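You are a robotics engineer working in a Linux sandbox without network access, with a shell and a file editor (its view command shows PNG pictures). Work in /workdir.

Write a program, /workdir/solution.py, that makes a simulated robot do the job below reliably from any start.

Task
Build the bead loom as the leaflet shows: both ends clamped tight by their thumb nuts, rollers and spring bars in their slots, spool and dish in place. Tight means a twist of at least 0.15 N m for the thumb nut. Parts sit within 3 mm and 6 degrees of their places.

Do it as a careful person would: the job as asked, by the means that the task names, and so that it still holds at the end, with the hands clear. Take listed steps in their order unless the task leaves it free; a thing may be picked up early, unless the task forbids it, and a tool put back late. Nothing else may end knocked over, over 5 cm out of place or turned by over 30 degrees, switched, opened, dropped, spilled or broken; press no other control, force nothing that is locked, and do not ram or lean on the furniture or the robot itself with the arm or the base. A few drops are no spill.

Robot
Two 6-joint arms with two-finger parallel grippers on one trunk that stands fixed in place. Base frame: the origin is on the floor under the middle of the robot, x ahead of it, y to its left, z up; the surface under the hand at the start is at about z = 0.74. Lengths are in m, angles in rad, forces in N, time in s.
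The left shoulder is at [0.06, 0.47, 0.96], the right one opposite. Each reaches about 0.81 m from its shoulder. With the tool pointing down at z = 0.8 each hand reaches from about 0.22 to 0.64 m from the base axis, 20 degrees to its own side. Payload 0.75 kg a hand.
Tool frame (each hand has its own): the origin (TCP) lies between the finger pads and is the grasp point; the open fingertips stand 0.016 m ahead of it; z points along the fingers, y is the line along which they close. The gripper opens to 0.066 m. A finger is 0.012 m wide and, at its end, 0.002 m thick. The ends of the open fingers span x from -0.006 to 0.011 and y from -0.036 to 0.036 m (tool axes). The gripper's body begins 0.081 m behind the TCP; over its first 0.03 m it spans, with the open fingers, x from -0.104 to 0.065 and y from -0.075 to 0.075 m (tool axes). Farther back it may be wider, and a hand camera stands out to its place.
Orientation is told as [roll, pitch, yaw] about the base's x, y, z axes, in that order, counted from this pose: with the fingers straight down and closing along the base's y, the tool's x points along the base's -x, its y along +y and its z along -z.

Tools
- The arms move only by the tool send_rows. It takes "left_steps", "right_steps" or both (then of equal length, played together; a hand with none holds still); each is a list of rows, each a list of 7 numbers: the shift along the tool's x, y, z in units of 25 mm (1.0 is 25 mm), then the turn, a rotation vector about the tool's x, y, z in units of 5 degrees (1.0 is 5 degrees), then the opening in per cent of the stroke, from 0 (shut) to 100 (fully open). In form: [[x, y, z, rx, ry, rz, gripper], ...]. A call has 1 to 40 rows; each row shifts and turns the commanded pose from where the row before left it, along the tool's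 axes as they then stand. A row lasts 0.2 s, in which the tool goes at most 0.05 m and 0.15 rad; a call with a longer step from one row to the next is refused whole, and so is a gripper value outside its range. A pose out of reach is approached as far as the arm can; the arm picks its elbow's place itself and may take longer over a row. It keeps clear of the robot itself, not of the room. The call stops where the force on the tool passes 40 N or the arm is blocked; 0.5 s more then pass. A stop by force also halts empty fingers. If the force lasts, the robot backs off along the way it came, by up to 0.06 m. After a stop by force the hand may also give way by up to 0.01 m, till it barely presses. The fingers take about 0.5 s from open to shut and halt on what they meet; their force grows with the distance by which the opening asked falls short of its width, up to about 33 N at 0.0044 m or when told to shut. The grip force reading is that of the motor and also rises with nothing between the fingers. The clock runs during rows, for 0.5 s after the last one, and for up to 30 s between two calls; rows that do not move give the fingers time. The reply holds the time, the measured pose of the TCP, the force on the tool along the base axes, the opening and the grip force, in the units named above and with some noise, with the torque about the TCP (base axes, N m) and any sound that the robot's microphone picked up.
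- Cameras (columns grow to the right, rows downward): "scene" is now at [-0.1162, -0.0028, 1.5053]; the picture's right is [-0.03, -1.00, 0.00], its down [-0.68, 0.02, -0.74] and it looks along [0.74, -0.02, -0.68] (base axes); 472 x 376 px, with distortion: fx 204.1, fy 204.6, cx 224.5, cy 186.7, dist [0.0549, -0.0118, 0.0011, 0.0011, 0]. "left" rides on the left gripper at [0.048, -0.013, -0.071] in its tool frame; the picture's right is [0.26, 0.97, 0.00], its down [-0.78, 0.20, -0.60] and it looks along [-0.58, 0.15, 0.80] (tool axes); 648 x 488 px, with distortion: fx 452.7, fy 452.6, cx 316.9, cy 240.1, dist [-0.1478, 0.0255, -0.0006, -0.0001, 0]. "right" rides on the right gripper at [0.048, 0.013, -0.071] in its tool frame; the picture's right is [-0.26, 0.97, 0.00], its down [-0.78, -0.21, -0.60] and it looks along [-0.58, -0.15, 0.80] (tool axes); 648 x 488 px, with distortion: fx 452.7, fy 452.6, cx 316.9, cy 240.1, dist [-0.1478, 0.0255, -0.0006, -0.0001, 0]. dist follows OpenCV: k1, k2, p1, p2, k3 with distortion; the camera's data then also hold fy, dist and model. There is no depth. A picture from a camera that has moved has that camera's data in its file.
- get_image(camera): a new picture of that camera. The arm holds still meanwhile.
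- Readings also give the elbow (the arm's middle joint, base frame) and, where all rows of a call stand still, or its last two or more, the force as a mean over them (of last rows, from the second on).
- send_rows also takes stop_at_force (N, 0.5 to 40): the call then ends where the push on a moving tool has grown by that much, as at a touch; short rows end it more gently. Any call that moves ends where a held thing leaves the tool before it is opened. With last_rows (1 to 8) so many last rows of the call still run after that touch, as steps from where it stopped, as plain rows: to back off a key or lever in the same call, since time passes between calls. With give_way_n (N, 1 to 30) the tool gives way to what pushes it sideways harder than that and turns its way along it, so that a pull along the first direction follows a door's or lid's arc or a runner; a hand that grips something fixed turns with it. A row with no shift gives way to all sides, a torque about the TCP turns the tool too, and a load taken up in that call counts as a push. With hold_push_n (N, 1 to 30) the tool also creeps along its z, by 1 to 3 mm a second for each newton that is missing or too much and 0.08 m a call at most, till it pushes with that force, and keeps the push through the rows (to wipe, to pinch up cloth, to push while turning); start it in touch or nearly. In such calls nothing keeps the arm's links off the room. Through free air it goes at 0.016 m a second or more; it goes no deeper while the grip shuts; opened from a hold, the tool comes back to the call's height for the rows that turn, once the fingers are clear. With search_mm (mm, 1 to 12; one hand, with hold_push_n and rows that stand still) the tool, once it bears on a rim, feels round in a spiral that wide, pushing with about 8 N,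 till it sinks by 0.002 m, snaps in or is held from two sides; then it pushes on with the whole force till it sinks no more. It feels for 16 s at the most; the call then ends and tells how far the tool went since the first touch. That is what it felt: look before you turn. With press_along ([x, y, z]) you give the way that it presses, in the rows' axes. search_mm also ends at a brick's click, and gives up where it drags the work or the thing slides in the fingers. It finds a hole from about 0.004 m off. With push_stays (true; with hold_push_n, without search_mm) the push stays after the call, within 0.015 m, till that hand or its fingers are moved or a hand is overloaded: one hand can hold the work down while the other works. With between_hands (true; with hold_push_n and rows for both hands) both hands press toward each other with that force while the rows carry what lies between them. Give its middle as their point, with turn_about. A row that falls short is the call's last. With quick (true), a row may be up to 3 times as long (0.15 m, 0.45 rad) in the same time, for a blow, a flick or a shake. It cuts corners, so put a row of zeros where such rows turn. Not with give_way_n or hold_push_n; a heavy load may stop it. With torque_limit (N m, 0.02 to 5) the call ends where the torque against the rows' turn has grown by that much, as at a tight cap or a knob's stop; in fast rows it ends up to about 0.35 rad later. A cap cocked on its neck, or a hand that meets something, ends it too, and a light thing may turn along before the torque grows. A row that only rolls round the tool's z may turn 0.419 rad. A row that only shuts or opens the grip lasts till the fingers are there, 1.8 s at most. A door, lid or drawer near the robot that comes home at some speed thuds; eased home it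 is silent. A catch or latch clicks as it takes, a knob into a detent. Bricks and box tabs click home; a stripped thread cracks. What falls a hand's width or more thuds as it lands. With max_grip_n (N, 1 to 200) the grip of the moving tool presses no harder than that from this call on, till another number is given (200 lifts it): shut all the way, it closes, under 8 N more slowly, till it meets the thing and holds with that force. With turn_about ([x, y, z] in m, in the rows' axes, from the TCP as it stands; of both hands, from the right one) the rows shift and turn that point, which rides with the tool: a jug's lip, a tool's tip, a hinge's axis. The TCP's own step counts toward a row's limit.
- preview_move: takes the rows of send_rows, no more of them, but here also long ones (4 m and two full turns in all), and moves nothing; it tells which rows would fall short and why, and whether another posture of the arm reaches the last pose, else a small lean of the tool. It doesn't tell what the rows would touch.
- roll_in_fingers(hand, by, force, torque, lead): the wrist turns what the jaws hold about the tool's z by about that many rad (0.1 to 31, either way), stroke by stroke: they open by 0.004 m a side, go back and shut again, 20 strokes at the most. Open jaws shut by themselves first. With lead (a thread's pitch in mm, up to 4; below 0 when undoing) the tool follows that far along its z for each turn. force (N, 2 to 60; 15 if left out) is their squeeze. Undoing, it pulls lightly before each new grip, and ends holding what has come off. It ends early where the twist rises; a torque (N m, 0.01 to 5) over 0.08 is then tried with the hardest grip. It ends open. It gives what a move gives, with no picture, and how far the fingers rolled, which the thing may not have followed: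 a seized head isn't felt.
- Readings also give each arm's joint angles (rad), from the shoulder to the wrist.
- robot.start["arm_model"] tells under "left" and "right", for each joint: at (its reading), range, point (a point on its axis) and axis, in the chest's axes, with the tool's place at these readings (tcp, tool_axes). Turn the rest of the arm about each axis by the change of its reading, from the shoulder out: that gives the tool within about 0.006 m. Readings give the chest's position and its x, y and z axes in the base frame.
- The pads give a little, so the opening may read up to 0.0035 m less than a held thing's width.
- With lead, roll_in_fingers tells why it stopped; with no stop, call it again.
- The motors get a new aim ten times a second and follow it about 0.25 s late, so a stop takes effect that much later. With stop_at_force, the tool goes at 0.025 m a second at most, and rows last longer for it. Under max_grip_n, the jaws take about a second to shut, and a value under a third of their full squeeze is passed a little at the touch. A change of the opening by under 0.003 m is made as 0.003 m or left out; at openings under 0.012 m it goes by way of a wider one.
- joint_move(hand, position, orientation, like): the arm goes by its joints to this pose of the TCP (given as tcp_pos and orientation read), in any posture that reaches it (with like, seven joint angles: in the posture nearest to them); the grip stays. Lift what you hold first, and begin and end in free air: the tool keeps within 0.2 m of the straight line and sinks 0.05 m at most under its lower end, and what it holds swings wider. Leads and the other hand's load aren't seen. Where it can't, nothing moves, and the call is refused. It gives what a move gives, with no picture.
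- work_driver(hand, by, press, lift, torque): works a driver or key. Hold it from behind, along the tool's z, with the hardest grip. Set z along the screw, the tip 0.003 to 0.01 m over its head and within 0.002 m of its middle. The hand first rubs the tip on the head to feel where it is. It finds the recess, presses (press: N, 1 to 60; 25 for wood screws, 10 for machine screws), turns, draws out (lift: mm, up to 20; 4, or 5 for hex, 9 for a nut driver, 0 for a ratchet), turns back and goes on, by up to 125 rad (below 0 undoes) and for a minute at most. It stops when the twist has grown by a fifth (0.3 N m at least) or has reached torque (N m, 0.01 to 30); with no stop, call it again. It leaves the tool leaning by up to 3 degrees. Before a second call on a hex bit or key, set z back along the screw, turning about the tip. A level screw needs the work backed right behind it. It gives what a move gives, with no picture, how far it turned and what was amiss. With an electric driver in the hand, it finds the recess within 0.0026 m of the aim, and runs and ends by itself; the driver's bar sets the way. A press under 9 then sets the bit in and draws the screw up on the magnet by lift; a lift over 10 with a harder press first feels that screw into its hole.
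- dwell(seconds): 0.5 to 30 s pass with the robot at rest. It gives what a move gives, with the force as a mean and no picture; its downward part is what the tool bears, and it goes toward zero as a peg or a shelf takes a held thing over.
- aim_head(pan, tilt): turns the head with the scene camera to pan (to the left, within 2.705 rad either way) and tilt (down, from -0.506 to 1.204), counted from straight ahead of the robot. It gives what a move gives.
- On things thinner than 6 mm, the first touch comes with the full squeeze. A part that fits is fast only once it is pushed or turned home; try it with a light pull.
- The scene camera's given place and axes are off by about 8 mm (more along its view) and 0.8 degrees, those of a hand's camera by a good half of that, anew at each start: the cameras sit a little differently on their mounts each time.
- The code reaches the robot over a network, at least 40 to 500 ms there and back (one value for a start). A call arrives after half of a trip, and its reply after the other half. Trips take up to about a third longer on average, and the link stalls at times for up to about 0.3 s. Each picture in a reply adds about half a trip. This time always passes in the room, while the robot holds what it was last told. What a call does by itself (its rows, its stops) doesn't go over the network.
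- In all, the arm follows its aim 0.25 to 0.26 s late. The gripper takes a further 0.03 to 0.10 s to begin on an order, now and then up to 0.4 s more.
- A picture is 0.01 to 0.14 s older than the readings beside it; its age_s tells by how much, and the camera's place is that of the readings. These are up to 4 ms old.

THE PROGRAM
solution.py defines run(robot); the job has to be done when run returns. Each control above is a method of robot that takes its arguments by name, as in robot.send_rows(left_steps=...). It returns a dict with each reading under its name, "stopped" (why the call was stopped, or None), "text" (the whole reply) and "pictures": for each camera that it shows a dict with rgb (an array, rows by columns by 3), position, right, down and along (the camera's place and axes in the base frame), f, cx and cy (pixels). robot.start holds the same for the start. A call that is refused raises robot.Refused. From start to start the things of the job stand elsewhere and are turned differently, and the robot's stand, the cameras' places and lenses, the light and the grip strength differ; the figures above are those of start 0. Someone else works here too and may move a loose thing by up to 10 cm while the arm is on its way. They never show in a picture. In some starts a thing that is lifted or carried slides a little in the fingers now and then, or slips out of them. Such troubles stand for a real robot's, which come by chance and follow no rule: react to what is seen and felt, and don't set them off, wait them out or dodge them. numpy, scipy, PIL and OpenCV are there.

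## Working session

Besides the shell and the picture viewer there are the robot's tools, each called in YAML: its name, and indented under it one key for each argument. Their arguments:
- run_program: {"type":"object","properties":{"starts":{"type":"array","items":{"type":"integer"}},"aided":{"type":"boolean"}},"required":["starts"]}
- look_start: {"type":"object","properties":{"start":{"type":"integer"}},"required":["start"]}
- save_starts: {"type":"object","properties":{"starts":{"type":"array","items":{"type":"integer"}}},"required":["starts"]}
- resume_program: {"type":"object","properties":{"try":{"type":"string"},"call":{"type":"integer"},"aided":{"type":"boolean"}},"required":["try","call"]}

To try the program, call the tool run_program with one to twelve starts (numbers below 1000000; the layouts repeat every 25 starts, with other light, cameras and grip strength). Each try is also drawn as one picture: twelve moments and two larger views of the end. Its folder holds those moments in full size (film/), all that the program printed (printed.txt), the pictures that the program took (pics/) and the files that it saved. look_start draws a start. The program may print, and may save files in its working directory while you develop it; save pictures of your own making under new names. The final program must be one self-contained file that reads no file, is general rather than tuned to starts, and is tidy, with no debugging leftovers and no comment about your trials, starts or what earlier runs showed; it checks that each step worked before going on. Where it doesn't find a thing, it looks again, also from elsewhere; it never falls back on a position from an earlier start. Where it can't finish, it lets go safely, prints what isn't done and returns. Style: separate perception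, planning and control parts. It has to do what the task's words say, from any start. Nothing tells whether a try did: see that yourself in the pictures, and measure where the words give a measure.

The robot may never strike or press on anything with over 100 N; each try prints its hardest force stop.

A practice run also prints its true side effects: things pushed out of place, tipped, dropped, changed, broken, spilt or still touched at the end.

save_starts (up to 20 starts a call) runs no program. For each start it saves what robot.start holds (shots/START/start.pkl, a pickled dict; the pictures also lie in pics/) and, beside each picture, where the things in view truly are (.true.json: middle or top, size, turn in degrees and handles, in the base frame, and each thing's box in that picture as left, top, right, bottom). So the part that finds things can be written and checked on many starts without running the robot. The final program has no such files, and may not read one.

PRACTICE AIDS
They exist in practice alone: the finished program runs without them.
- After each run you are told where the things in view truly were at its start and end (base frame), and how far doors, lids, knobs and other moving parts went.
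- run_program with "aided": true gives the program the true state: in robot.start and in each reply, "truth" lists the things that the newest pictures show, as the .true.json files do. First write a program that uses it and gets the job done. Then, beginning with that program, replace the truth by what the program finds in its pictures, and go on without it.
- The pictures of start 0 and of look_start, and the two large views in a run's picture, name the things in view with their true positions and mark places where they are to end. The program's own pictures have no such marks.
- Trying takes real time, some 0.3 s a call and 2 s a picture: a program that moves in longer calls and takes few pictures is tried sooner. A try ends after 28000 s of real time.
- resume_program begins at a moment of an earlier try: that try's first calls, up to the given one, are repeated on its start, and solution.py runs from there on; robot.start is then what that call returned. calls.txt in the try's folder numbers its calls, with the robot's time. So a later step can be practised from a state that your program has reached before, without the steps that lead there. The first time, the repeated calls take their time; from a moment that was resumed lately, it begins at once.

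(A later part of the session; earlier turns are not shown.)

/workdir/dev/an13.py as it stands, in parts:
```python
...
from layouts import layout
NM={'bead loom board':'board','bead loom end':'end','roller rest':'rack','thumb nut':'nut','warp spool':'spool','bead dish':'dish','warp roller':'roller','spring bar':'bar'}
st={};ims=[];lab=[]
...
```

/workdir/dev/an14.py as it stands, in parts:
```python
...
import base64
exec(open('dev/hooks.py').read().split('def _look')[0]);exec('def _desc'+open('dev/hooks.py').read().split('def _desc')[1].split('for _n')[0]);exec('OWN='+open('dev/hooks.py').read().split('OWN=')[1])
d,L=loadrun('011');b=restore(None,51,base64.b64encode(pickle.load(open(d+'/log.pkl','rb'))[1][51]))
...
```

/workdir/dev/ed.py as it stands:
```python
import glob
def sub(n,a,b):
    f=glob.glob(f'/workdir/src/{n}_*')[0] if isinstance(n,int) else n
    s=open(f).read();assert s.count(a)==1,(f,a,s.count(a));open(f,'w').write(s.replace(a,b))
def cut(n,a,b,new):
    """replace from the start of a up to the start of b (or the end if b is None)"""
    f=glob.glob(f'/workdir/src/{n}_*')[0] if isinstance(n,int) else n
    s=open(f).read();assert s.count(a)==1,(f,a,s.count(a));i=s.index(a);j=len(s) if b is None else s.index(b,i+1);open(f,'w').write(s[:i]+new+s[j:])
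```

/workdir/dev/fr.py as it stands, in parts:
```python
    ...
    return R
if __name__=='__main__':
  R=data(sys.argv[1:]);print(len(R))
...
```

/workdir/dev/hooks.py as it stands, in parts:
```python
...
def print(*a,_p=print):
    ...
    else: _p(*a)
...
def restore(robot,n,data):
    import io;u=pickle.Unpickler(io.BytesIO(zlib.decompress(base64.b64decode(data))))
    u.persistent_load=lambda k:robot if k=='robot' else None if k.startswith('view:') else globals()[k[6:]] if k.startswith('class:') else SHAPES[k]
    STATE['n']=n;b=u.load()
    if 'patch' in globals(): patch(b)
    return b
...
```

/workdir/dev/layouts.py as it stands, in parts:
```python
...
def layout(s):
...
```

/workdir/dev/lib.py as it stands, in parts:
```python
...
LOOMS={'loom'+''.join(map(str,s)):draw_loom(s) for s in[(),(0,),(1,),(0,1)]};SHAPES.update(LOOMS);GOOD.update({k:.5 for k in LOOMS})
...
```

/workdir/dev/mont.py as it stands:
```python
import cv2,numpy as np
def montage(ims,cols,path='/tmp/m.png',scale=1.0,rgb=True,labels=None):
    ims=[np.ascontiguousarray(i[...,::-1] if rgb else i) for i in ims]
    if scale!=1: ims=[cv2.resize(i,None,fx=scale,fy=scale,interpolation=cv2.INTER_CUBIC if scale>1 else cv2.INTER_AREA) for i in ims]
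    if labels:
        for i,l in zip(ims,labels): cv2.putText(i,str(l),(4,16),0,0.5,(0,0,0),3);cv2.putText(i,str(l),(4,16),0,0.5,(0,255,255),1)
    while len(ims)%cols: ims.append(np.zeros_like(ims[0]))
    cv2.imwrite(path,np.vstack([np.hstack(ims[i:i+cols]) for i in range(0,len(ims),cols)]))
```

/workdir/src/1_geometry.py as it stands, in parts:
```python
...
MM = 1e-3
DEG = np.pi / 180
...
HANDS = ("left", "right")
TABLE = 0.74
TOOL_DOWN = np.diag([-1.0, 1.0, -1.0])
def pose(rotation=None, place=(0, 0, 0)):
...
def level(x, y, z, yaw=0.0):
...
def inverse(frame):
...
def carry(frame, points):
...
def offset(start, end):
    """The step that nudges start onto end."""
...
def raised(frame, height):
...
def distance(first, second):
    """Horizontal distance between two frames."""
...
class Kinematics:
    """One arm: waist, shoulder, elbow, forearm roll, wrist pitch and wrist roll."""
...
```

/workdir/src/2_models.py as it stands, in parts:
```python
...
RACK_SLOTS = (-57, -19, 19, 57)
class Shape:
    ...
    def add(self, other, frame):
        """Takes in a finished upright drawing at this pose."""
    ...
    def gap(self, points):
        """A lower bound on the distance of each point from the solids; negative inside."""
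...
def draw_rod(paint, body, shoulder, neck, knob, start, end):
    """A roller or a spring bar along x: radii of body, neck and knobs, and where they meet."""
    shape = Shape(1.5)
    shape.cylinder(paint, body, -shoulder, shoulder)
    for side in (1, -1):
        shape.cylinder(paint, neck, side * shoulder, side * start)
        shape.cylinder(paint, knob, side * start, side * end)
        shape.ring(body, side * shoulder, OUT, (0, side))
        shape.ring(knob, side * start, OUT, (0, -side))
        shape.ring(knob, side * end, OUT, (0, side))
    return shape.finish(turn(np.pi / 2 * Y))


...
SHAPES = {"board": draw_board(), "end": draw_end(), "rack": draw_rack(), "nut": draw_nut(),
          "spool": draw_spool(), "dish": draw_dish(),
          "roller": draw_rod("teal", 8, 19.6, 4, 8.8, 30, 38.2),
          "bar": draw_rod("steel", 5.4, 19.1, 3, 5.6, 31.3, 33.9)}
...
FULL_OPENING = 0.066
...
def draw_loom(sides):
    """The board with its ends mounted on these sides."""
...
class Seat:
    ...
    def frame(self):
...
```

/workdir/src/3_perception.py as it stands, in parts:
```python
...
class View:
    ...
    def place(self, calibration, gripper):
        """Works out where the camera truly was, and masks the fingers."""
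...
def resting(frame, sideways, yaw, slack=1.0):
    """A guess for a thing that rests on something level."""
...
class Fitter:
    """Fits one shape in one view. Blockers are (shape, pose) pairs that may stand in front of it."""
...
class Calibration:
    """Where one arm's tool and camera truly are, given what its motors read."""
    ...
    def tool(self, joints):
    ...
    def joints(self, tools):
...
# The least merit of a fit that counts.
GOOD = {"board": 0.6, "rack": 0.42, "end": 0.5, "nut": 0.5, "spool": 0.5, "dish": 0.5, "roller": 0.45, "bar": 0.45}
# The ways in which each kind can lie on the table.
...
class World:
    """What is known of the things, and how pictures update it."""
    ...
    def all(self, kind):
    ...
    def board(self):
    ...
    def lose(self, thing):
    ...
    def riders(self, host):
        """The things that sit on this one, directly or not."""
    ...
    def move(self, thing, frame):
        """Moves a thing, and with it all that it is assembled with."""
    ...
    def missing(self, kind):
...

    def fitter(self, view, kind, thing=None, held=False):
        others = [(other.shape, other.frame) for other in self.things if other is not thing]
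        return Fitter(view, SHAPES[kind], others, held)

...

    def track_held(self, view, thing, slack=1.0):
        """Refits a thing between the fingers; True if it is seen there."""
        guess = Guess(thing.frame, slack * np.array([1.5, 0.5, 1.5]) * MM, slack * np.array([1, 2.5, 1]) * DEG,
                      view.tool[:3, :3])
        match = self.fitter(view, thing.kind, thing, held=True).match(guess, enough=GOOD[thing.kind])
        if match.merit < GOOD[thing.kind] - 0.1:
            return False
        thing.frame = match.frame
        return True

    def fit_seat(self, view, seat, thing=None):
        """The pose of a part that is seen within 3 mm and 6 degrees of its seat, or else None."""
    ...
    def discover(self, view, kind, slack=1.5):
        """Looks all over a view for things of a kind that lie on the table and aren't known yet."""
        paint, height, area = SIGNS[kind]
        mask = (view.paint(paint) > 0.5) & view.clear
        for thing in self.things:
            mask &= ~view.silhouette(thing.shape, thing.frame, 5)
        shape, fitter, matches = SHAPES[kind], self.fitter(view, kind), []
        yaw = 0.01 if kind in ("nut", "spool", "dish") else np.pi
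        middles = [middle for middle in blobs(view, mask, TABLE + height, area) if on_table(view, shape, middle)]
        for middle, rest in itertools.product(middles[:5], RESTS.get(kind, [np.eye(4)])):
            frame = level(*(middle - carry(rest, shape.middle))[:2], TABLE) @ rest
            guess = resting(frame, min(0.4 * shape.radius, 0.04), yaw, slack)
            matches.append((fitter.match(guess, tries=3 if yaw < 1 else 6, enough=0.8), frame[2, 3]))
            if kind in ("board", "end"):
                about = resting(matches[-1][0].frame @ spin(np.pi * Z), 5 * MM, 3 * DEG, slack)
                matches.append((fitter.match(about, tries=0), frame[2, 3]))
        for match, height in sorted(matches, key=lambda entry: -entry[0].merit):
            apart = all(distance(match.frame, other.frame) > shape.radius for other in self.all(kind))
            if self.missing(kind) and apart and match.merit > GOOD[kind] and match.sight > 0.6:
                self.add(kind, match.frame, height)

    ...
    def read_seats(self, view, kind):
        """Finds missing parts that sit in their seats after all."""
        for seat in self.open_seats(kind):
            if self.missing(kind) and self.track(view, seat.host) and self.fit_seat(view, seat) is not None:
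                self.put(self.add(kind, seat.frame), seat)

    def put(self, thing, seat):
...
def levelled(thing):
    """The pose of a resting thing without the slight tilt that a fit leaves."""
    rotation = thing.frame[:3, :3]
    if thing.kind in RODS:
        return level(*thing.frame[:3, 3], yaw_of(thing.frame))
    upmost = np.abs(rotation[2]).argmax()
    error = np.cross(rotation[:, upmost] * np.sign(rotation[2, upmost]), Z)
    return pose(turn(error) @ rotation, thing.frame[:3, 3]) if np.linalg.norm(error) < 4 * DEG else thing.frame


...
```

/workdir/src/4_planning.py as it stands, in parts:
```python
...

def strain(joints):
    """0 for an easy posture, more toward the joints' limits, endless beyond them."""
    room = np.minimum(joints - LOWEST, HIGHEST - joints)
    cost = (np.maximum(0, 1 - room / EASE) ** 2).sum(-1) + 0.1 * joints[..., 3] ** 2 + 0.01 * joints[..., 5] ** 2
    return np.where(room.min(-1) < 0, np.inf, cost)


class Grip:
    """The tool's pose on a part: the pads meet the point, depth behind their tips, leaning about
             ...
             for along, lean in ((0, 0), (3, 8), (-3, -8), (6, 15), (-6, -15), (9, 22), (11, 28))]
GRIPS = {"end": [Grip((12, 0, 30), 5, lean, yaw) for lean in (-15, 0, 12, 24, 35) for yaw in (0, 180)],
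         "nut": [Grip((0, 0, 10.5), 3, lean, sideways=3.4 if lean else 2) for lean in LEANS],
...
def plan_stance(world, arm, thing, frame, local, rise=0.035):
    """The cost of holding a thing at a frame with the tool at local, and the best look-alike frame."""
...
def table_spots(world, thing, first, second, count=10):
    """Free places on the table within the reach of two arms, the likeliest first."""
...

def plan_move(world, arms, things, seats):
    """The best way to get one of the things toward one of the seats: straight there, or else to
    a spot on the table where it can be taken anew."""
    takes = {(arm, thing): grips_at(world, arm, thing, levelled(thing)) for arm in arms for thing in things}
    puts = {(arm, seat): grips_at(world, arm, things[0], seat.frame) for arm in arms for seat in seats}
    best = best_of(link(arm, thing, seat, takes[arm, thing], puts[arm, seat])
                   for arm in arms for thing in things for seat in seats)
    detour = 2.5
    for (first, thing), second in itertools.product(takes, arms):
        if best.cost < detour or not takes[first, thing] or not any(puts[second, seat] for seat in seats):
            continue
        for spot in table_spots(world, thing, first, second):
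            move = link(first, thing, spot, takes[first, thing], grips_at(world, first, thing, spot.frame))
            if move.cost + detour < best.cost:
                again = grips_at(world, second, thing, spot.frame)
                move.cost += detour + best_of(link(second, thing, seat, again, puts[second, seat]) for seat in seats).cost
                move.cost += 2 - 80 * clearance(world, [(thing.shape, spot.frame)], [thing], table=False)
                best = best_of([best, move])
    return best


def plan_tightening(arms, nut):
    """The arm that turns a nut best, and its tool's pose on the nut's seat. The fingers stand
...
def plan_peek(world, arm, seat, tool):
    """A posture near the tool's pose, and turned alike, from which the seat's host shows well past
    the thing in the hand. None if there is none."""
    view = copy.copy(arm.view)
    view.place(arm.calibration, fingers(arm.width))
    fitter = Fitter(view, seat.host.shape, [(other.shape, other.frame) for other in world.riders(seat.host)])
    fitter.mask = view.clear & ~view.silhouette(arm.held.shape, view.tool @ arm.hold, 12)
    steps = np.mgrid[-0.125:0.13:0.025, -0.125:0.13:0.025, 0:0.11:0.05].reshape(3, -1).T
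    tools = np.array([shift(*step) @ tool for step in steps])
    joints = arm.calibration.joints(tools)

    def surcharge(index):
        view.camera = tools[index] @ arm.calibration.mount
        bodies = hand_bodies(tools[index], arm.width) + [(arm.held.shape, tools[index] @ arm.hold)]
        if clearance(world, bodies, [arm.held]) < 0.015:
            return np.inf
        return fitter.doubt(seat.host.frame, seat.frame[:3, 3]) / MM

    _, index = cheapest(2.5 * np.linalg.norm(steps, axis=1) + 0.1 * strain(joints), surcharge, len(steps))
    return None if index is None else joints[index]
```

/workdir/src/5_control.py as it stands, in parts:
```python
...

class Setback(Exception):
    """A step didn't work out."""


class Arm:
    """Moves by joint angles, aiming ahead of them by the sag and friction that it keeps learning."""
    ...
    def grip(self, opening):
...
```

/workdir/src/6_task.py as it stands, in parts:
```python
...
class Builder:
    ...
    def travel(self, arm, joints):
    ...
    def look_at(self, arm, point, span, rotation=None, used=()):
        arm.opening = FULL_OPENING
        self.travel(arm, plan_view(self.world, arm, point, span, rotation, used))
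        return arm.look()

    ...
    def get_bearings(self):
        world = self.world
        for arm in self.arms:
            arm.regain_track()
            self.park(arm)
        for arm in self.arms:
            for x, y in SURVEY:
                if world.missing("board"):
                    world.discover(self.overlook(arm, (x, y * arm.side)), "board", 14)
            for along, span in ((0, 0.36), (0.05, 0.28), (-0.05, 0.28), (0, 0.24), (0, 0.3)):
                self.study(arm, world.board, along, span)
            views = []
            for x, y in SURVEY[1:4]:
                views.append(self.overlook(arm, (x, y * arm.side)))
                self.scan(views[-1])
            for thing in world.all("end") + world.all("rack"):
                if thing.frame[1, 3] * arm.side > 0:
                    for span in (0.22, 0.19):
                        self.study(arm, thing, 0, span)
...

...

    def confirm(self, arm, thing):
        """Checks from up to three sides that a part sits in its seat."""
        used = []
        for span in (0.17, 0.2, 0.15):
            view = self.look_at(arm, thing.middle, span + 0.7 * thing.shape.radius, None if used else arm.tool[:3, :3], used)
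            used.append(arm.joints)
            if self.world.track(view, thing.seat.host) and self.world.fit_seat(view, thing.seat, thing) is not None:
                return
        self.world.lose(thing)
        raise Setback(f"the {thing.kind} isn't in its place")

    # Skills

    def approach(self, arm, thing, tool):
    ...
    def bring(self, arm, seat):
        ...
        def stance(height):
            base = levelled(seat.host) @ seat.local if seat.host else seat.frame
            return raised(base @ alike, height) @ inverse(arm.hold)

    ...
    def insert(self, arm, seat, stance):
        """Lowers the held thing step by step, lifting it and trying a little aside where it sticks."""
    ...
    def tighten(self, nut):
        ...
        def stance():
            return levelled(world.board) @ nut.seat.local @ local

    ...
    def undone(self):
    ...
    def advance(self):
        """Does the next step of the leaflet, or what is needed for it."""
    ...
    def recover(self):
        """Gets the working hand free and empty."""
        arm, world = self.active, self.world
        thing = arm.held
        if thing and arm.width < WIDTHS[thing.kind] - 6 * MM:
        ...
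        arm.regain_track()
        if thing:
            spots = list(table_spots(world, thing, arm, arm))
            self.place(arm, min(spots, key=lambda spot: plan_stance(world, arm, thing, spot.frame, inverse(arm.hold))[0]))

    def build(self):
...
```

View /workdir/start0/pics/000_scene.png

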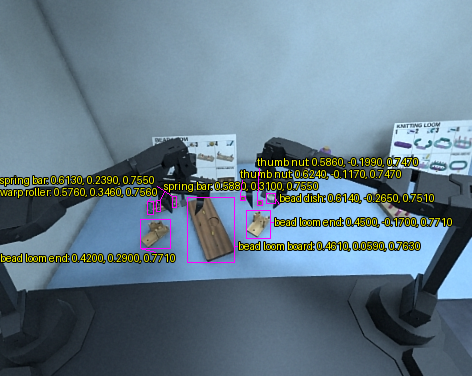

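```bash
cd /workdir; ls runs; ls runs/018_start4 | head -20; nproc; free -g; cat dev/lib.py dev/layouts.py; ls shots | wc -l
```

```text
002_start1
004_start2
005_start3
006_start29
006_start4
007_start9
008_start3
008_start4
009_start9
010_start2
011_start2
012_start2
013_start2
014_start2
015_start2
016_start2
017_start2
018_start1
018_start3
018_start4
018_start5
calls.txt
film
film.png
log.pkl
log.txt
pics
printed.txt
solution.py
2
               total        used        free      shared  buff/cache   available
Mem:               3           0           3           0           0           3
Swap:              0           0           0
import sys,pickle,time,json,glob
sys.path.insert(0,'/workdir/dev')
from mont import montage
for f in sorted(glob.glob('/workdir/src/[1-6]_*.py')): exec(compile(open(f).read(),f,'exec'))
np.set_printoptions(precision=2,suppress=True,linewidth=180)
LOOMS={'loom'+''.join(map(str,s)):draw_loom(s) for s in[(),(0,),(1,),(0,1)]};SHAPES.update(LOOMS);GOOD.update({k:.5 for k in LOOMS})
def reading(r,h): return pose(Rotation.from_euler('xyz',r[h+'_orientation']).as_matrix()@TOOL_DOWN,r[h+'_tcp_pos'])
def drawfit(v,shape,T,im=None,scale=1,col=(0,255,0),ft=None):
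    if im is None: im=np.uint8(np.clip(cv2.resize(v.image,None,fx=scale,fy=scale,interpolation=cv2.INTER_CUBIC),0,255))
    P,A=shape.contour(carry(inverse(T),v.camera[:3,3]));W=carry(T,P);uv=v.pixels(W);d=unit(v.pixels(carry(T,P+1e-4*A))-uv)
    ok=ft.in_sight(W) if ft else v.look_up(v.covered,uv)
    for u,t in zip((uv[ok]+.5)*scale-.5,d[ok]*1.1*scale): cv2.line(im,tuple(np.int32((u-t)*16)),tuple(np.int32((u+t)*16)),col,1,cv2.LINE_AA,4)
    return im
def bundle(fitters,Ts,guesses,make,par,free,iters=3):
    from scipy.optimize import least_squares
    from scipy.spatial import cKDTree
    par=dict(par);Ts=list(Ts);nf=len(free)
    for it in range(iters):
        sh=make(**par);dsh=[make(**{**par,k:par[k]+.002}) for k in free];data=[]
        for i,f in enumerate(fitters):
            f.shape=sh;v=f.view;Ts[i]=T=f.refine(Ts[i],guesses[i],(4,3,2)).frame;eye=carry(inverse(T),v.camera[:3,3])
            P,A=sh.contour(eye);ok=f.in_sight(carry(T,P));P,A=P[ok],A[ok];dP=[]
            for d in dsh:
                Q=d.contour(eye)[0];dd,j=cKDTree(Q).query(P);dP.append((Q[j]-P)*(dd<1e-5*5)[:,None]/.002)
            uv=v.pixels(carry(T,P));n=unit(v.pixels(carry(T,P+1e-4*A))-uv)[:,::-1]*[-1,1];off,st=v.find_edges(uv,n,4,f.paint)
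            data.append((P,np.array(dP),uv+off[:,None]*n,n,np.sqrt(np.clip((st-2)/5,0,1))))
        def res(x):
            o=[x[:nf]*.3]
            for i,(P,dP,tg,n,w) in enumerate(data):
                T=nudge(Ts[i],x[nf+6*i:][:6]*1e-3);g=guesses[i]
                o+=[w*((tg-fitters[i].view.pixels(carry(T,P+np.tensordot(x[:nf],dP,1))))*n).sum(1),g.axes.T@offset(g.frame,T)/g.spread*.5]
            return np.concatenate(o)
        r=least_squares(res,np.zeros(nf+6*len(Ts)),loss='cauchy',f_scale=.6,max_nfev=20)
        for k,d in zip(free,r.x): par[k]+=d
        Ts=[nudge(T,r.x[nf+6*i:][:6]*1e-3) for i,T in enumerate(Ts)]
    print({k:round(float(x),3) for k,x in par.items()},'med %.2f'%np.median(np.abs(r.fun)))
    return par,Ts
def mkview(pic,h,told,cal,width=.066,tint=None):
    v=View(pic);v.hand=h;v.joints=cal.kinematics.solve(v.told@inverse(told));v.place(cal,fingers(width))
    v.tint=tint or v.table_tint();return v
def replace(v,cal): v.place(cal,v.gripper);return v
import json,glob,numpy as np
def layout(s):
    out=[]
    for f in glob.glob(f'shots/{s}/pics/000_*.true.json'):
        for t in json.load(open(f))['things']:
            if not any(o['name']==t['name'] and np.allclose(o['centre'],t['centre'],atol=.004) for o in out): out.append(t)
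    return out
25
```

View /workdir/runs/018_start4/film.png

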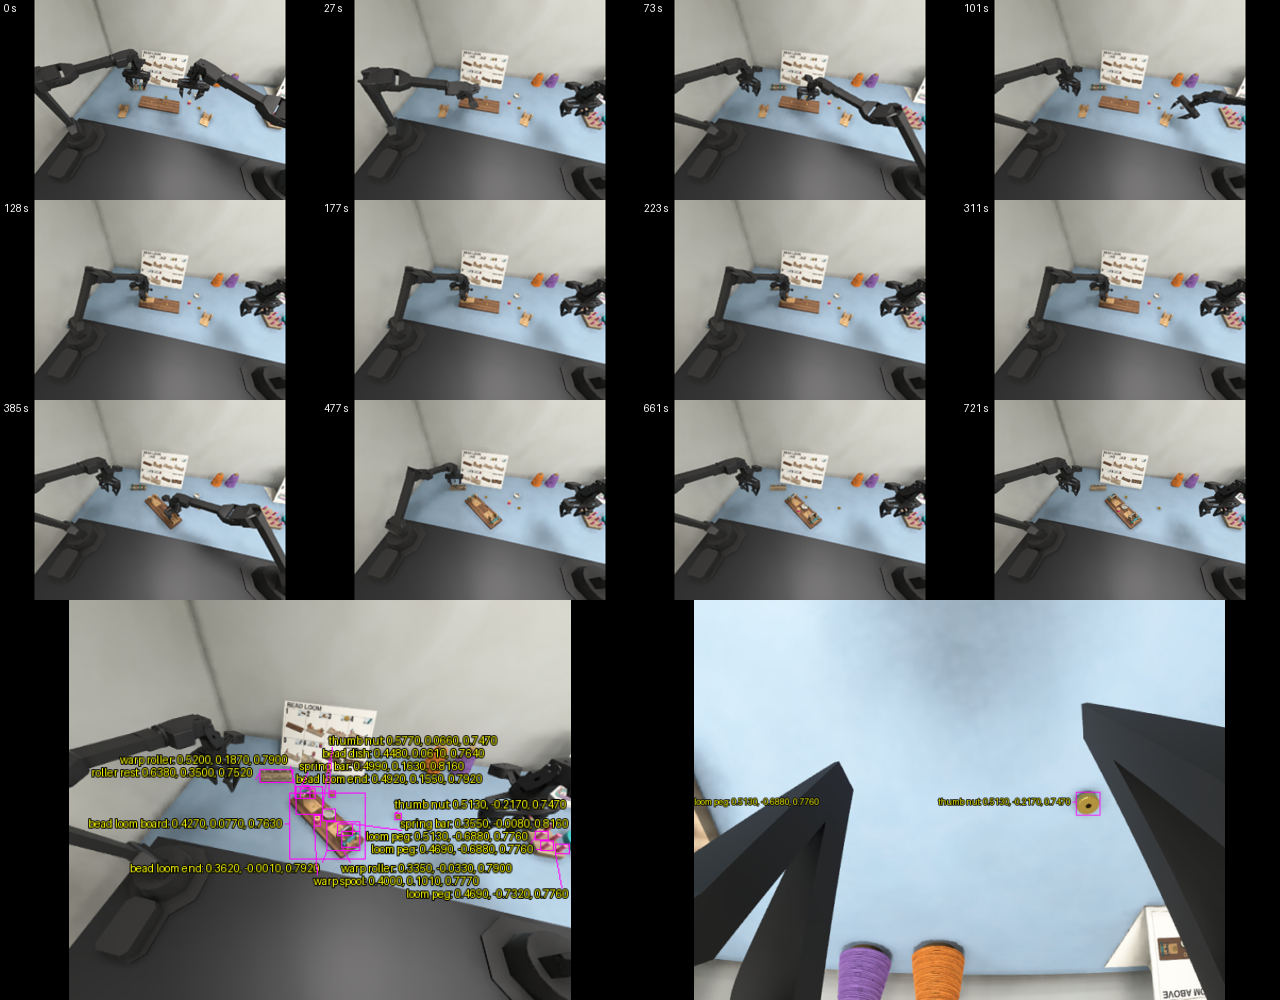

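```bash
cd /workdir; for s in 1 3 4 5; do echo == $s; grep -E "CARRY_OUT|SETBACK|SLIDE|SEARCH|RECOVER|INSPECT|undone|Error" runs/018_start$s/log.txt | cut -c1-150; done
```

```text
== 1
51 99s CARRY_OUT left end[439.8 264.6 740. ]->end[369.8  -6.4 760. ] cost 0.0 lean 0
76 134s SLIDE_BOARD left end[370.2  -6.1 760.4]  
127 191s CARRY_OUT right end[ 350.1 -259.9  740. ]->end[379.3  34.5 760. ] cost 0.5 lean -15
191 290s SETBACK the end doesn't go in
191 290s RECOVER
203 311s CARRY_OUT right end[ 295. -105.  740.]->end[380.5  36.  760.1] cost 0.5 lean -15
259 395s CARRY_OUT left roller[590.8 297.6 757. ]->roller[285.1 264.8 789.3] cost 0.8 lean 0
286 437s CARRY_OUT left roller[575.  222.6 756.6]->roller[392.   -3.2 789.5] cost 1.0 lean 8
310 472s CARRY_OUT left bar[584.1 259.9 755.9]->bar[296.6 234.9 815.2] cost 0.3 lean 0
332 503s CARRY_OUT left bar[568.2 185.  755.6]->bar[380.   27.  816.1] cost 0.6 lean 8
355 536s CARRY_OUT right spool[ 625.5 -158.2  739.5]->spool[307.6 117.6 760.3] cost 0.3 lean 20
393 596s CARRY_OUT right dish[ 521.3 -340.8  740.1]->dish[364.6 142.5 755.3] cost 1.1 lean 35
403 624s SETBACK the board isn't where it was
403 624s RECOVER
IndexError: list index out of range
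== 3
51 109s CARRY_OUT right end[ 362.  -211.6  740. ]->end[375.1 -27.5 760. ] cost 0.0 lean 0
75 146s SLIDE_BOARD left end[375.1 -28.  759.8]  
106 187s CARRY_OUT left end[403.  265.8 740. ]->end[479.   97.1 759.9] cost 0.0 lean 0
130 222s CARRY_OUT left roller[620.8 346.6 756.1]->roller[271.9 -34.2 790.5] cost 0.8 lean 8
156 259s CARRY_OUT left roller[608.4 270.  755.9]->roller[512.7 123.1 789.8] cost 0.9 lean 8
180 293s CARRY_OUT left bar[615.5 308.6 755. ]->bar[296.7 -14.5 815.5] cost 0.6 lean 0
205 327s CARRY_OUT left bar[604.3 232.1 755.1]->bar[486.3 105.2 815.3] cost 0.7 lean 8
232 362s CARRY_OUT right spool[ 685.7 -155.4  739.3]->spool[373.4  74.2 760.1] cost 0.9 lean 40
257 400s CARRY_OUT right dish[ 735.7 -215.9  740.9]->dish[408.4  22.2 755. ] cost 2.3 lean 45
259 407s SETBACK no room to grip the dish
259 407s RECOVER
263 413s CARRY_OUT right dish[ 734.5 -214.9  741.4]->dish[408.4  22.2 755. ] cost 2.6 lean 50
275 441s SETBACK the board isn't where it was
275 441s RECOVER
IndexError: list index out of range
== 4
51 101s CARRY_OUT left end[353.6 376.4 740. ]->end[485.3 210.  760. ] cost 0.0 lean 0
110 177s SETBACK the end doesn't go in
110 177s RECOVER
122 194s CARRY_OUT left end[325.  60. 740.]->end[485.  208.9 759.5] cost 0.0 lean 0
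184 270s SETBACK the end doesn't go in
184 270s RECOVER
196 289s CARRY_OUT left end[325.  60. 740.]->end[485.4 208.3 759.8] cost 0.0 lean 0
222 321s SLIDE_BOARD left end[483.8 209.7 759.1]  
254 356s CARRY_OUT right end[ 420.  -260.8  740. ]->end[366.9  -4.9 760.1] cost 0.1 lean 0
279 390s CARRY_OUT left roller[654.9 332.  756.3]->roller[525.4 181.9 789.2] cost 1.2 lean 15
306 424s SEARCH 
316 440s CARRY_OUT left roller[640.8 403.  756.3]->roller[339.5 -38.3 789.6] cost 0.8 lean 8
340 471s CARRY_OUT left bar[647.8 369.3 755.6]->bar[505.  158.1 815.8] cost 0.6 lean 8
364 500s CARRY_OUT left bar[663.7 294.1 754.8]->bar[358.8 -12.  815.8] cost 1.5 lean 15
411 558s CARRY_OUT right spool[ 555.8 -140.5  739.6]->spool[405.6  95.2 759.5] cost 0.5 lean 28
436 588s CARRY_OUT right dish[ 654.9 -203.5  740.2]->dish[453.8  57.3 754.7] cost 1.3 lean 35
465 636s SETBACK the dish isn't in its place
465 636s RECOVER
469 640s SEARCH 
505 716s SETBACK a dish can't be found
506 721s undone ['dish']
== 5
51 108s CARRY_OUT left end[386.7 310.9 740. ]->end[414.3  60.2 760. ] cost 0.0 lean 0
75 142s SLIDE_BOARD left end[414.4  60.1 760.1]  
113 184s CARRY_OUT right end[ 372.5 -300.4  740. ]->end[280. 105. 740.] cost 2.8 lean -12
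132 222s CARRY_OUT left end[280. 105. 740.]->end[482.8  95.9 760.1] cost 0.1 lean 0
156 265s CARRY_OUT left roller[575.1 359.9 756.6]->roller[275.6 -36.6 790.4] cost 0.8 lean 8
178 298s CARRY_OUT left roller[545.2 289.3 756.3]->roller[516.8 120.5 789.6] cost 0.8 lean 8
200 329s CARRY_OUT left bar[530.9 254.2 755.6]->bar[302.3 -19.2 815.5] cost 0.3 lean 0
222 359s CARRY_OUT left bar[560.6 324.6 755.2]->bar[490.2 103.  815.2] cost 0.4 lean 0
245 389s CARRY_OUT right spool[ 554.6 -124.9  739.2]->spool[417.1  10.3 760.3] cost 0.1 lean 10
269 421s CARRY_OUT right dish[ 578.2 -256.7  740.3]->dish[382.3  63.3 754.3] cost 0.5 lean 20
292 458s INSPECT
305 479s SETBACK the end isn't in its place
305 479s RECOVER
309 483s SEARCH 
344 558s SETBACK a end can't be found
344 558s RECOVER
348 565s SEARCH 
384 668s SETBACK a end can't be found
384 668s RECOVER
388 672s SEARCH 
401 718s CARRY_OUT left end[488.5  97.7 740. ]->end[461.5  68.2 760.7] cost 1.5 lean 0
403 750s SETBACK the end isn't where it was
404 755s undone ['end', 'roller', 'bar']
```

```bash
cd /workdir/dev && cat > /tmp/e.py <<'EOF'
from ed import *
cut(3,'    def fitter(self, view, kind, thing=None, held=False):','    def track_held(self','''    def mounted(self, host):
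        return [end for end in sum(self.lost, self.things) if end.kind == "end" and end.seat and end.seat.host is host]

    def fitter(self, view, kind, thing=None, held=False):
        """Fits a thing past all the others; the board is fitted as one piece with its mounted ends."""
        ends = self.mounted(thing)
        shape = draw_loom(tuple(sorted(int(end.seat.local[0, 3] < 0) for end in ends))) if ends else SHAPES[kind]
        others = [(other.shape, other.frame) for other in self.things if other is not thing and other not in ends]
        return Fitter(view, shape, others, held)

    def good(self, kind, thing):
        return GOOD["loom" if self.mounted(thing) else kind]

    def track(self, view, thing, sideways=2 * MM, yaw=2 * DEG, slack=1.5):
        """Refits a resting thing near its last pose; True if it is seen there."""
        guess = resting(raised(levelled(thing), thing.height - thing.frame[2, 3]), sideways, yaw, slack)
        good = self.good(thing.kind, thing)
        match = self.fitter(view, thing.kind, thing).match(guess, enough=good + 0.15)
        if match.merit < good:
            return False
        self.move(thing, match.frame)
        return True

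''')
sub(3,'GOOD = {"board": 0.6, "rack": 0.42, "end": 0.5, "nut": 0.5, "spool": 0.5, "dish": 0.5, "roller": 0.45, "bar": 0.45}',
 'GOOD = {"board": 0.6, "loom": 0.45, "rack": 0.42, "end": 0.5, "nut": 0.5, "spool": 0.5, "dish": 0.5,\n        "roller": 0.45, "bar": 0.45}')
sub(3,'''        shape, fitter, matches = SHAPES[kind], self.fitter(view, kind), []
''','''        sought = next((group[0] for group in self.lost if group[0].kind == kind), None)
        shape, fitter, matches = SHAPES[kind], self.fitter(view, kind, sought), []
''')
sub(3,'if self.missing(kind) and apart and match.merit > GOOD[kind] and match.sight > 0.6:',
      'if self.missing(kind) and apart and match.merit > self.good(kind, sought) and match.sight > 0.6:')
sub(3,'''            apart = all(distance(match.frame, other.frame) > shape.radius for other in self.all(kind))
''','''            apart = all(distance(match.frame, other.frame) > shape.radius for other in self.all(kind))
            apart &= all(board.shape.gap(carry(inverse(board.frame), match.frame[:3, 3])) > MM for board in self.all("board"))
''')
sub(3,'''            if self.missing(kind) and self.track(view, seat.host) and self.fit_seat(view, seat) is not None:
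                self.put(self.add(kind, seat.frame), seat)''','''            if self.missing(kind):
                self.track(view, seat.host)
                if self.fit_seat(view, seat) is not None:
                    self.put(self.add(kind, seat.frame), seat)''')
sub(3,'''    """The pose of a resting thing without the slight tilt that a fit leaves."""''','''    """The pose of a resting thing, or of a seat, without the slight tilt that a fit leaves."""''')
sub(4,'''GRIPS = {"end": [Grip((12, 0, 30), 5, lean, yaw) for lean in (-15, 0, 12, 24, 35) for yaw in (0, 180)],''',
'''GRIPS = {"end": [Grip((-33, 0, 6.5), 3.5, lean, yaw) for lean in (-15, 0, 12, 24, 35) for yaw in (0, 180)],''')
sub(4,'''    fitter = Fitter(view, seat.host.shape, [(other.shape, other.frame) for other in world.riders(seat.host)])
''','''    fitter = world.fitter(view, seat.host.kind, seat.host)
    fitter.blockers = [(shape, frame) for shape, frame in fitter.blockers if frame is not arm.held.frame]
''')
sub(6,'''        arm.opening = FULL_OPENING
        self.travel(arm, plan_view''','''        if not arm.held:
            arm.opening = FULL_OPENING
        self.travel(arm, plan_view''')
cut(6,'    def confirm(self, arm, thing):','    # Skills','''    def confirm(self, arm, thing):
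        """Checks that a part sits in its seat, if need be from several sides."""
        world, used = self.world, []
        for span in (0.17, 0.2, 0.15, 0.22, 0.17):
            view = self.look_at(arm, thing.middle, span + 0.7 * thing.shape.radius, None if used else arm.tool[:3, :3], used)
            used.append(arm.joints)
            world.track(view, thing.seat.host)
            if world.fit_seat(view, thing.seat, thing) is not None:
                return
        world.lose(thing)
        raise Setback(f"the {thing.kind} isn't in its place")

''')
sub(6,'''            base = levelled(seat.host) @ seat.local if seat.host else seat.frame
            return raised(base @ alike, height) @ inverse(arm.hold)''','''            return raised(levelled(seat) @ alike, height) @ inverse(arm.hold)''')
sub(6,'return levelled(world.board) @ nut.seat.local @ local','return levelled(nut.seat) @ local')
sub(6,'''        if thing:
            spots = list(table_spots(world, thing, arm, arm))
            self.place(arm, min(spots, key=lambda spot: plan_stance(world, arm, thing, spot.frame, inverse(arm.hold))[0]))
''','''        if world.missing("board"):
            self.search("board")
        if thing:
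            self.place(arm, plan_spot(world, arm))
''')
sub(6,'''        arm, world = self.active, self.world
        thing = arm.held''','''        arm, world = next((arm for arm in self.arms if arm.held), self.active), self.world
        thing = arm.held''')
sub(4,'''def plan_move(world, arms, things, seats):''','''def plan_spot(world, arm):
    """Where the arm best puts down what it holds."""
    spots = list(table_spots(world, arm.held, arm, arm))
    if not spots:
        raise Setback(f"no free place for the {arm.held.kind}")
    return min(spots, key=lambda spot: plan_stance(world, arm, arm.held, spot.frame, inverse(arm.hold))[0])


def plan_move(world, arms, things, seats):''')
sub(5,'''class Setback(Exception):
    """A step didn't work out."""


''','')
sub(4,'''def strain(joints):''','''class Setback(Exception):
    """A step didn't work out."""


def strain(joints):''')
sub('hooks.py',"else SHAPES[k]","else {**SHAPES,**LOOMS}[k]")
EOF
python /tmp/e.py
cat > dry.py <<'EOF'
from lib import *
from layouts import layout
NM={'bead loom board':'board','bead loom end':'end','thumb nut':'nut','warp spool':'spool','bead dish':'dish'}
class FA:
    def __init__(s,h):
        s.hand=h;s.calibration=Calibration(h,np.eye(4));s.held=None;s.width=.066;s.kinematics=Kinematics(h)
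        s.joints=s.calibration.joints(pose(TOOL_DOWN,[.3,.4 if h=='left' else -.4,.98]))
def world(s):
    L=layout(s);W=World()
    for t in L:
        if t['name'] in NM: W.add(NM[t['name']],level(*t['centre'][:2],TABLE,t['yaw']*DEG))
    R=[t for t in L if t['name']=='warp roller'];B=[t for t in L if t['name']=='spring bar'];yaw=R[0]['yaw']*DEG
    d=np.array([np.cos(yaw),np.sin(yaw)]);c=np.mean([t['centre'][:2] for t in R],0)
    sg=np.sign((np.mean([t['centre'][:2] for t in B],0)-c)@d) or 1;c=c+sg*.019*d
    rack=W.add('rack',level(*c,TABLE,yaw))
    for x,k in zip(RACK_SLOTS,['roller','bar']*2): W.add(k,rack.frame@level(sg*x*MM,0,.016 if k=='roller' else .015,np.pi/2))
    W.clutter.distances=np.where(np.abs(W.clutter.points[...,1]-.08)<.2,.7,.9)-W.clutter.points[...,0]
    return W
class DB(Builder):
    def __init__(s,W): s.world=W;s.arms=[FA(h) for h in HANDS];s.out=[]
    def carry_out(s,m):
        c,f=plan_stance(s.world,m.arm,m.thing,m.seat.frame,m.grip.local);lean=np.degrees(np.arcsin(m.grip.local[0,2]))
        s.out.append('%s%s%s%.1f/%d'%(m.arm.hand[0].upper(),m.thing.kind[:2],'' if m.seat.host else '>(%.2f %.2f)'%tuple(f[:2,3]),m.cost,round(lean)))
        s.world.put(m.thing,m.seat)
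    def slide_board(s,arm,e,goal,grip):
        W=s.world;b=W.board.frame;W.move(W.board,goal@inverse(e.frame)@b);o=offset(b,W.board.frame)
        s.out.append('[%s %.2f %.2f d%.2f %d]'%(arm.hand[0],*W.board.frame[:2,3],np.linalg.norm(o[:2]),o[5]/DEG))
    def tighten(s,nut): s.out.append('T'+plan_tightening(s.arms,nut)[0].hand[0]);nut.tight=True
    def search(s,kind):
        s.out.append('?'+kind);raise Setback('missing')
if __name__=='__main__':
  for s in map(int,sys.argv[1:]) if sys.argv[1:] else range(25):
    b=DB(world(s));t0=time.time()
    try:
        for i in range(24):
            if not b.undone(): break
            b.advance()
    except Setback as e: b.out.append('!!! %s'%e)
    print(s,'%.0fs'%(time.time()-t0),' '.join(b.out),flush=True)
EOF
cd /workdir; (python dev/dry.py 0 1 2 3 4 5 6 7 8 9 10 11 12 > /tmp/d1 2>&1 & python dev/dry.py 13 14 15 16 17 18 19 20 21 22 23 24 > /tmp/d2 2>&1; wait); cat /tmp/d1 /tmp/d2
```

```text
0 5s Len0.0/0 [l 0.40 0.06 d0.06 14] Ren>(0.27 0.15)2.9/-24 Len0.0/0 Rnu0.3/10 Tl Rnu1.2/35 Tl Lro0.9/8 Lro0.9/8 Lba0.4/0 Lba0.9/0 Rsp0.4/28 Rdi0.7/20
1 6s Len0.0/0 [l 0.33 0.13 d0.20 -59] Ren0.4/0 Rnu1.1/10 Tl Rnu1.6/40 Tl Lro0.9/0 Lro1.0/8 Lba0.4/0 Lba0.5/0 Rsp0.2/20 Rdi1.3/28
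2 6s Len0.2/0 [l 0.39 0.05 d0.06 59] Ren>(0.28 0.13)3.1/24 Len0.0/0 Rnu0.1/0 Tr Rnu1.0/28 Tl Lro0.9/8 Lro0.9/8 Lba0.4/0 Lba0.7/8 Rsp0.4/28 Rdi0.5/10
3 10s Ren0.0/0 [l 0.41 0.06 d0.07 7] Len0.0/0 Rnu0.3/10 Tl Rnu1.4/35 Tl Lro0.9/8 Lro0.9/8 Lba0.7/8 Lba0.7/8 Rsp0.9/40 Rdi2.6/45
4 5s Len0.0/0 [l 0.42 0.08 d0.07 -45] Ren0.1/0 Rnu0.3/10 Tl Lnu1.0/28 Tl Lro0.9/8 Lro1.1/8 Lba0.7/8 Lba1.2/15 Rsp0.5/28 Rdi1.0/28
5 6s Len0.0/0 [l 0.39 0.04 d0.12 52] Ren>(0.27 0.13)3.0/24 Len0.0/0 Rnu0.1/0 Tr Rnu1.0/28 Tl Lro0.9/8 Lro0.9/8 Lba0.4/0 Lba0.4/0 Rsp0.1/10 Rdi0.6/10
6 5s Len0.1/0 [l 0.41 0.09 d0.05 52] Ren>(0.25 -0.06)3.6/0 Len0.2/0 Rnu0.3/10 Tl Rnu1.8/40 Tl Lro0.9/8 Lro0.9/8 Lba0.7/8 Lba0.7/8 Rsp0.6/28 Rdi0.8/20
7 4s Len0.1/0 [l 0.40 0.07 d0.04 52] Len1.5/35 Rnu0.3/10 Tl Rnu1.3/35 Tl Lro0.9/8 Lro0.9/8 Lba0.5/0 Lba0.8/8 Rsp0.4/28 Rdi0.7/20
8 11s Len0.0/0 Ren0.2/0 Rnu0.4/10 Tl Rnu2.6/45 Tl Lro0.9/8 Lro1.0/8 Lba0.4/0 Lba0.7/8 Lsp0.7/35 Rdi2.0/40
9 5s Len0.0/0 [l 0.40 0.08 d0.03 52] Ren>(0.27 0.20)3.9/-35 Len0.0/0 Rnu0.3/10 Tl Rnu1.6/40 Tl Lro0.9/8 Lro0.9/8 Lba0.4/0 Lba0.7/8 Rsp0.2/20 Rdi1.1/28
10 5s Len0.0/0 [l 0.43 0.08 d0.04 29] Ren>(0.25 -0.06)3.5/0 Len0.1/0 Rnu0.3/10 Tl Lnu1.3/35 Tl Lro0.9/8 Lro0.9/8 Lba0.4/0 Lba0.4/0 Rsp0.4/28 Rdi1.5/35
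11 54s Ren0.1/0 Len>(0.27 0.06)3.5/0 Ren0.7/35 Rnu0.1/0 Tr Rnu0.6/20 !!! the nut or its place is out of reach
12 6s Len0.0/0 [l 0.38 0.06 d0.14 52] Ren>(0.27 0.16)3.0/-24 Len0.0/0 Rnu0.1/0 Tr Rnu1.2/35 Tl Lro0.9/8 Lro0.9/8 Lba0.4/0 Lba0.4/0 Rsp0.2/20 Rdi0.6/10
13 5s Len0.0/0 [l 0.32 0.12 d0.05 -22] Ren0.0/0 Rnu0.4/10 Tl Rnu1.4/35 Tl Lro0.9/8 Lro1.2/8 Lba0.7/8 Lba1.1/15 Rsp0.4/28 Rdi1.0/28
14 8s Ren0.0/0 [l 0.37 0.03 d0.08 22] Len0.0/0 Rnu0.1/0 Tr Rnu0.9/28 Tl Lro0.9/8 Lro0.9/8 Lba0.4/0 Lba0.8/0 Rsp0.4/28 Rdi0.5/10
15 5s Ren0.0/0 Len0.0/0 Rnu0.1/0 Tr Rnu1.1/28 Tl Lro0.9/8 Lro1.5/8 Lba0.8/8 Lba1.1/15 Rsp0.2/20 Rdi1.4/35
16 6s Len0.0/0 [l 0.38 0.05 d0.04 14] Ren>(0.27 0.15)4.2/-15 Len0.0/0 Rnu0.1/0 Tr Rnu1.0/28 Tl Lro0.9/8 Lro0.9/8 Lba0.4/0 Lba0.4/0 Rsp0.7/35 Rdi0.7/20
17 7s Len0.0/0 [l 0.35 0.15 d0.15 -60] Ren0.6/-24 Rnu1.3/20 Tl Rnu2.0/45 Tl Lro0.9/8 Lro1.0/8 Lba0.4/0 Lba0.9/0 Rsp0.9/40 Rdi1.0/28
18 7s Len0.1/0 [l 0.40 0.10 d0.03 15] Len>(0.39 0.24)3.3/-35 Len0.0/0 Rnu0.5/10 Tl Rnu1.6/40 Tl Lro0.9/8 Lro0.9/8 Lba0.4/0 Lba0.4/0 Rsp0.9/35 Rdi1.4/35
19 5s Len0.0/0 [l 0.33 0.12 d0.11 -52] Ren0.1/0 Rnu0.3/10 Tl Rnu1.5/40 Tl Lro0.9/0 Lro1.0/8 Lba0.4/0 Lba0.6/0 Rsp0.7/35 Rdi1.5/35
20 6s Len0.0/0 [l 0.41 0.06 d0.06 14] Ren>(0.27 0.15)2.9/-24 Len0.0/0 Rnu0.2/0 Tl Rnu1.3/35 Tl Lro0.9/8 Lro0.9/8 Lba0.4/0 Lba0.4/0 Rsp0.3/20 Rdi1.6/35
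21 5s Len0.0/0 [l 0.40 0.06 d0.06 44] Ren>(0.27 0.09)3.5/12 Len0.0/0 Rnu0.1/0 Tr Rnu1.3/35 Tl Lro0.9/8 Lro1.0/8 Lba0.7/8 Lba1.1/15 Rsp0.6/28 Rdi0.8/20
22 5s Len0.0/0 [l 0.40 0.07 d0.05 22] Ren>(0.27 0.11)4.2/12 Len0.0/0 Rnu0.3/10 Tl Rnu1.4/35 Tl Lro0.9/8 Lro0.9/8 Lba0.5/0 Lba0.8/8 Rsp0.4/28 Rdi0.7/20
23 5s Len0.0/0 [l 0.39 0.07 d0.00 29] Ren>(0.27 0.18)3.3/-35 Len0.0/0 Rnu1.3/35 Tl Rnu1.8/28 Tl Lro0.9/8 Lro0.9/8 Lba0.5/0 Lba0.6/0 Rsp0.2/20 Rdi1.0/28
24 10s Ren0.1/0 [l 0.39 0.05 d0.08 14] Len0.0/0 Rnu0.1/0 Tr Rnu1.1/28 Tl Lro0.9/8 Lro0.9/8 Lba0.7/8 Lba0.7/8 Rsp0.4/28 Rdi2.9/45Traceback (most recent call last):
  File "/tmp/e.py", line 1, in <module>
    from ed import *
ModuleNotFoundError: No module named 'ed'
```

```bash
cd /workdir/dev && PYTHONPATH=. python /tmp/e.py && cd /workdir && (python dev/dry.py 0 1 2 3 4 5 6 7 8 9 10 11 12 > /tmp/d1 2>&1 & python dev/dry.py 13 14 15 16 17 18 19 20 21 22 23 24 > /tmp/d2 2>&1; wait); cat /tmp/d1 /tmp/d2 | cut -c1-110; python - <<'EOF'
import sys;sys.path.insert(0,'dev')
from layouts import layout
for t in layout(11): print(t['name'],t['centre'],t['yaw'])
EOF
```

```text
0 9s Len1.3/0 [l 0.40 0.06 d0.06 14] Ren>(0.27 0.15)6.2/12 Len1.3/0 Rnu0.3/10 Tl Rnu1.2/35 Tl Lro0.9/8 Lro0.9/
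1 8s Ren1.3/0 [l 0.38 0.02 d0.10 44] Len1.3/0 Rnu0.1/0 Tr Rnu0.8/20 Tl Lro0.9/8 Lro0.9/8 Lba0.4/0 Lba0.5/0 Rsp
2 10s Len1.5/0 [l 0.39 0.05 d0.06 59] Ren>(0.27 0.15)6.1/12 Len1.3/0 Rnu0.1/0 Tr Rnu1.0/28 Tl Lro0.9/8 Lro0.9/
3 11s Ren1.4/0 [l 0.41 0.06 d0.07 7] Len1.3/0 Rnu0.3/10 Tl Rnu1.4/35 Tl Lro0.9/8 Lro0.9/8 Lba0.7/8 Lba0.7/8 Rs
4 5s Len1.3/0 [l 0.42 0.08 d0.07 -45] Ren1.8/-12 Rnu0.3/10 Tl Lnu1.0/28 Tl Lro0.9/8 Lro1.1/8 Lba0.7/8 Lba1.2/1
5 8s Len1.2/0 [l 0.39 0.04 d0.12 52] Ren3.2/24 Rnu0.1/0 Tr Rnu1.0/28 Tl Lro0.9/8 Lro0.9/8 Lba0.4/0 Lba0.4/0 Rs
6 5s Len1.3/0 [l 0.41 0.09 d0.05 52] Ren>(0.27 0.16)8.7/15 Len1.3/0 Rnu0.3/10 Tl Rnu1.8/40 Tl Lro0.9/8 Lro0.9/
7 9s Len1.3/0 [l 0.40 0.07 d0.04 52] Len2.5/24 Rnu0.3/10 Tl Rnu1.3/35 Tl Lro0.9/8 Lro0.9/8 Lba0.5/0 Lba0.8/8 R
8 11s Len1.3/0 Ren2.1/-12 Rnu0.4/10 Tl Rnu2.6/45 Tl Lro0.9/8 Lro1.0/8 Lba0.4/0 Lba0.7/8 Lsp0.7/35 Rdi2.0/40
9 6s Len1.2/0 [l 0.40 0.08 d0.03 52] Ren>(0.27 0.20)7.6/24 Len1.3/0 Rnu0.3/10 Tl Rnu1.6/40 Tl Lro0.9/8 Lro0.9/
10 6s Len1.3/0 [l 0.43 0.08 d0.04 29] Ren>(0.25 0.13)6.9/15 Len1.3/0 Rnu0.3/10 Tl Lnu1.3/35 Tl Lro0.9/8 Lro0.9
11 56s Ren1.3/0 Len>(0.27 0.06)6.3/0 Ren2.3/12 Rnu0.1/0 Tr Rnu0.6/20 !!! the nut or its place is out of reach
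12 10s Len1.3/0 [l 0.38 0.06 d0.14 52] Ren>(0.27 0.16)6.6/24 Len1.3/0 Rnu0.1/0 Tr Rnu1.2/35 Tl Lro0.9/8 Lro0.9
13 5s Len1.3/0 [l 0.32 0.12 d0.05 -22] Ren1.8/-12 Rnu0.4/10 Tl Rnu1.4/35 Tl Lro0.9/8 Lro1.2/8 Lba0.7/8 Lba1.1/
14 10s Ren1.2/0 [l 0.37 0.03 d0.08 22] Len1.3/0 Rnu0.1/0 Tr Rnu0.9/28 Tl Lro0.9/8 Lro0.9/8 Lba0.4/0 Lba0.8/0 R
15 8s Len1.3/0 [l 0.35 0.09 d0.02 -7] !!! the end or its place is out of reach
16 4s Len1.3/0 [l 0.38 0.05 d0.04 14] !!! the end or its place is out of reach
17 8s Len1.3/0 [l 0.35 0.15 d0.15 -60] Ren>(0.29 -0.02)5.2/0 Len1.2/0 Rnu1.3/20 Tl Rnu2.0/45 Tl Lro0.9/8 Lro1.
18 3s Len2.7/-24 [l 0.40 0.10 d0.03 15] !!! the end or its place is out of reach
19 6s Len1.3/0 [l 0.33 0.12 d0.11 -52] Ren1.9/0 Rnu0.3/10 Tl Rnu1.5/40 Tl Lro0.9/0 Lro1.0/8 Lba0.4/0 Lba0.6/0 
20 9s Len1.3/0 [l 0.41 0.06 d0.06 14] Ren>(0.27 0.15)6.1/12 Len1.3/0 Rnu0.2/0 Tl Rnu1.3/35 Tl Lro0.9/8 Lro0.9/
21 9s Len1.2/0 [l 0.40 0.06 d0.06 44] Ren>(0.27 0.15)6.1/12 Len1.3/0 Rnu0.1/0 Tr Rnu1.3/35 Tl Lro0.9/8 Lro1.0/
22 8s Len1.3/0 [l 0.40 0.07 d0.05 22] Ren>(0.27 0.16)7.8/15 Len1.3/0 Rnu0.3/10 Tl Rnu1.4/35 Tl Lro0.9/8 Lro0.9
23 5s Len1.3/0 [l 0.39 0.07 d0.00 29] Ren1.4/0 Rnu1.3/35 Tl Rnu1.8/28 Tl Lro0.9/8 Lro0.9/8 Lba0.5/0 Lba0.6/0 R
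24 11s Ren1.3/0 [l 0.39 0.05 d0.08 14] Len1.3/0 Rnu0.1/0 Tr Rnu1.1/28 Tl Lro0.9/8 Lro0.9/8 Lba0.7/8 Lba0.7/8 R
bead loom board [0.437, -0.05, 0.763] -166.0
bead loom end [0.346, 0.211, 0.771] -125.0
warp roller [0.579, 0.314, 0.756] -78.0
bead loom end [0.291, -0.264, 0.771] 15.0
warp roller [0.594, 0.24, 0.756] -78.0
spring bar [0.602, 0.203, 0.755] -78.0
bead dish [0.686, -0.343, 0.751] 30.0
warp spool [0.656, -0.216, 0.757] -167.0
thumb nut [0.46, -0.233, 0.747] 82.0
thumb nut [0.618, -0.348, 0.747] 55.0
```

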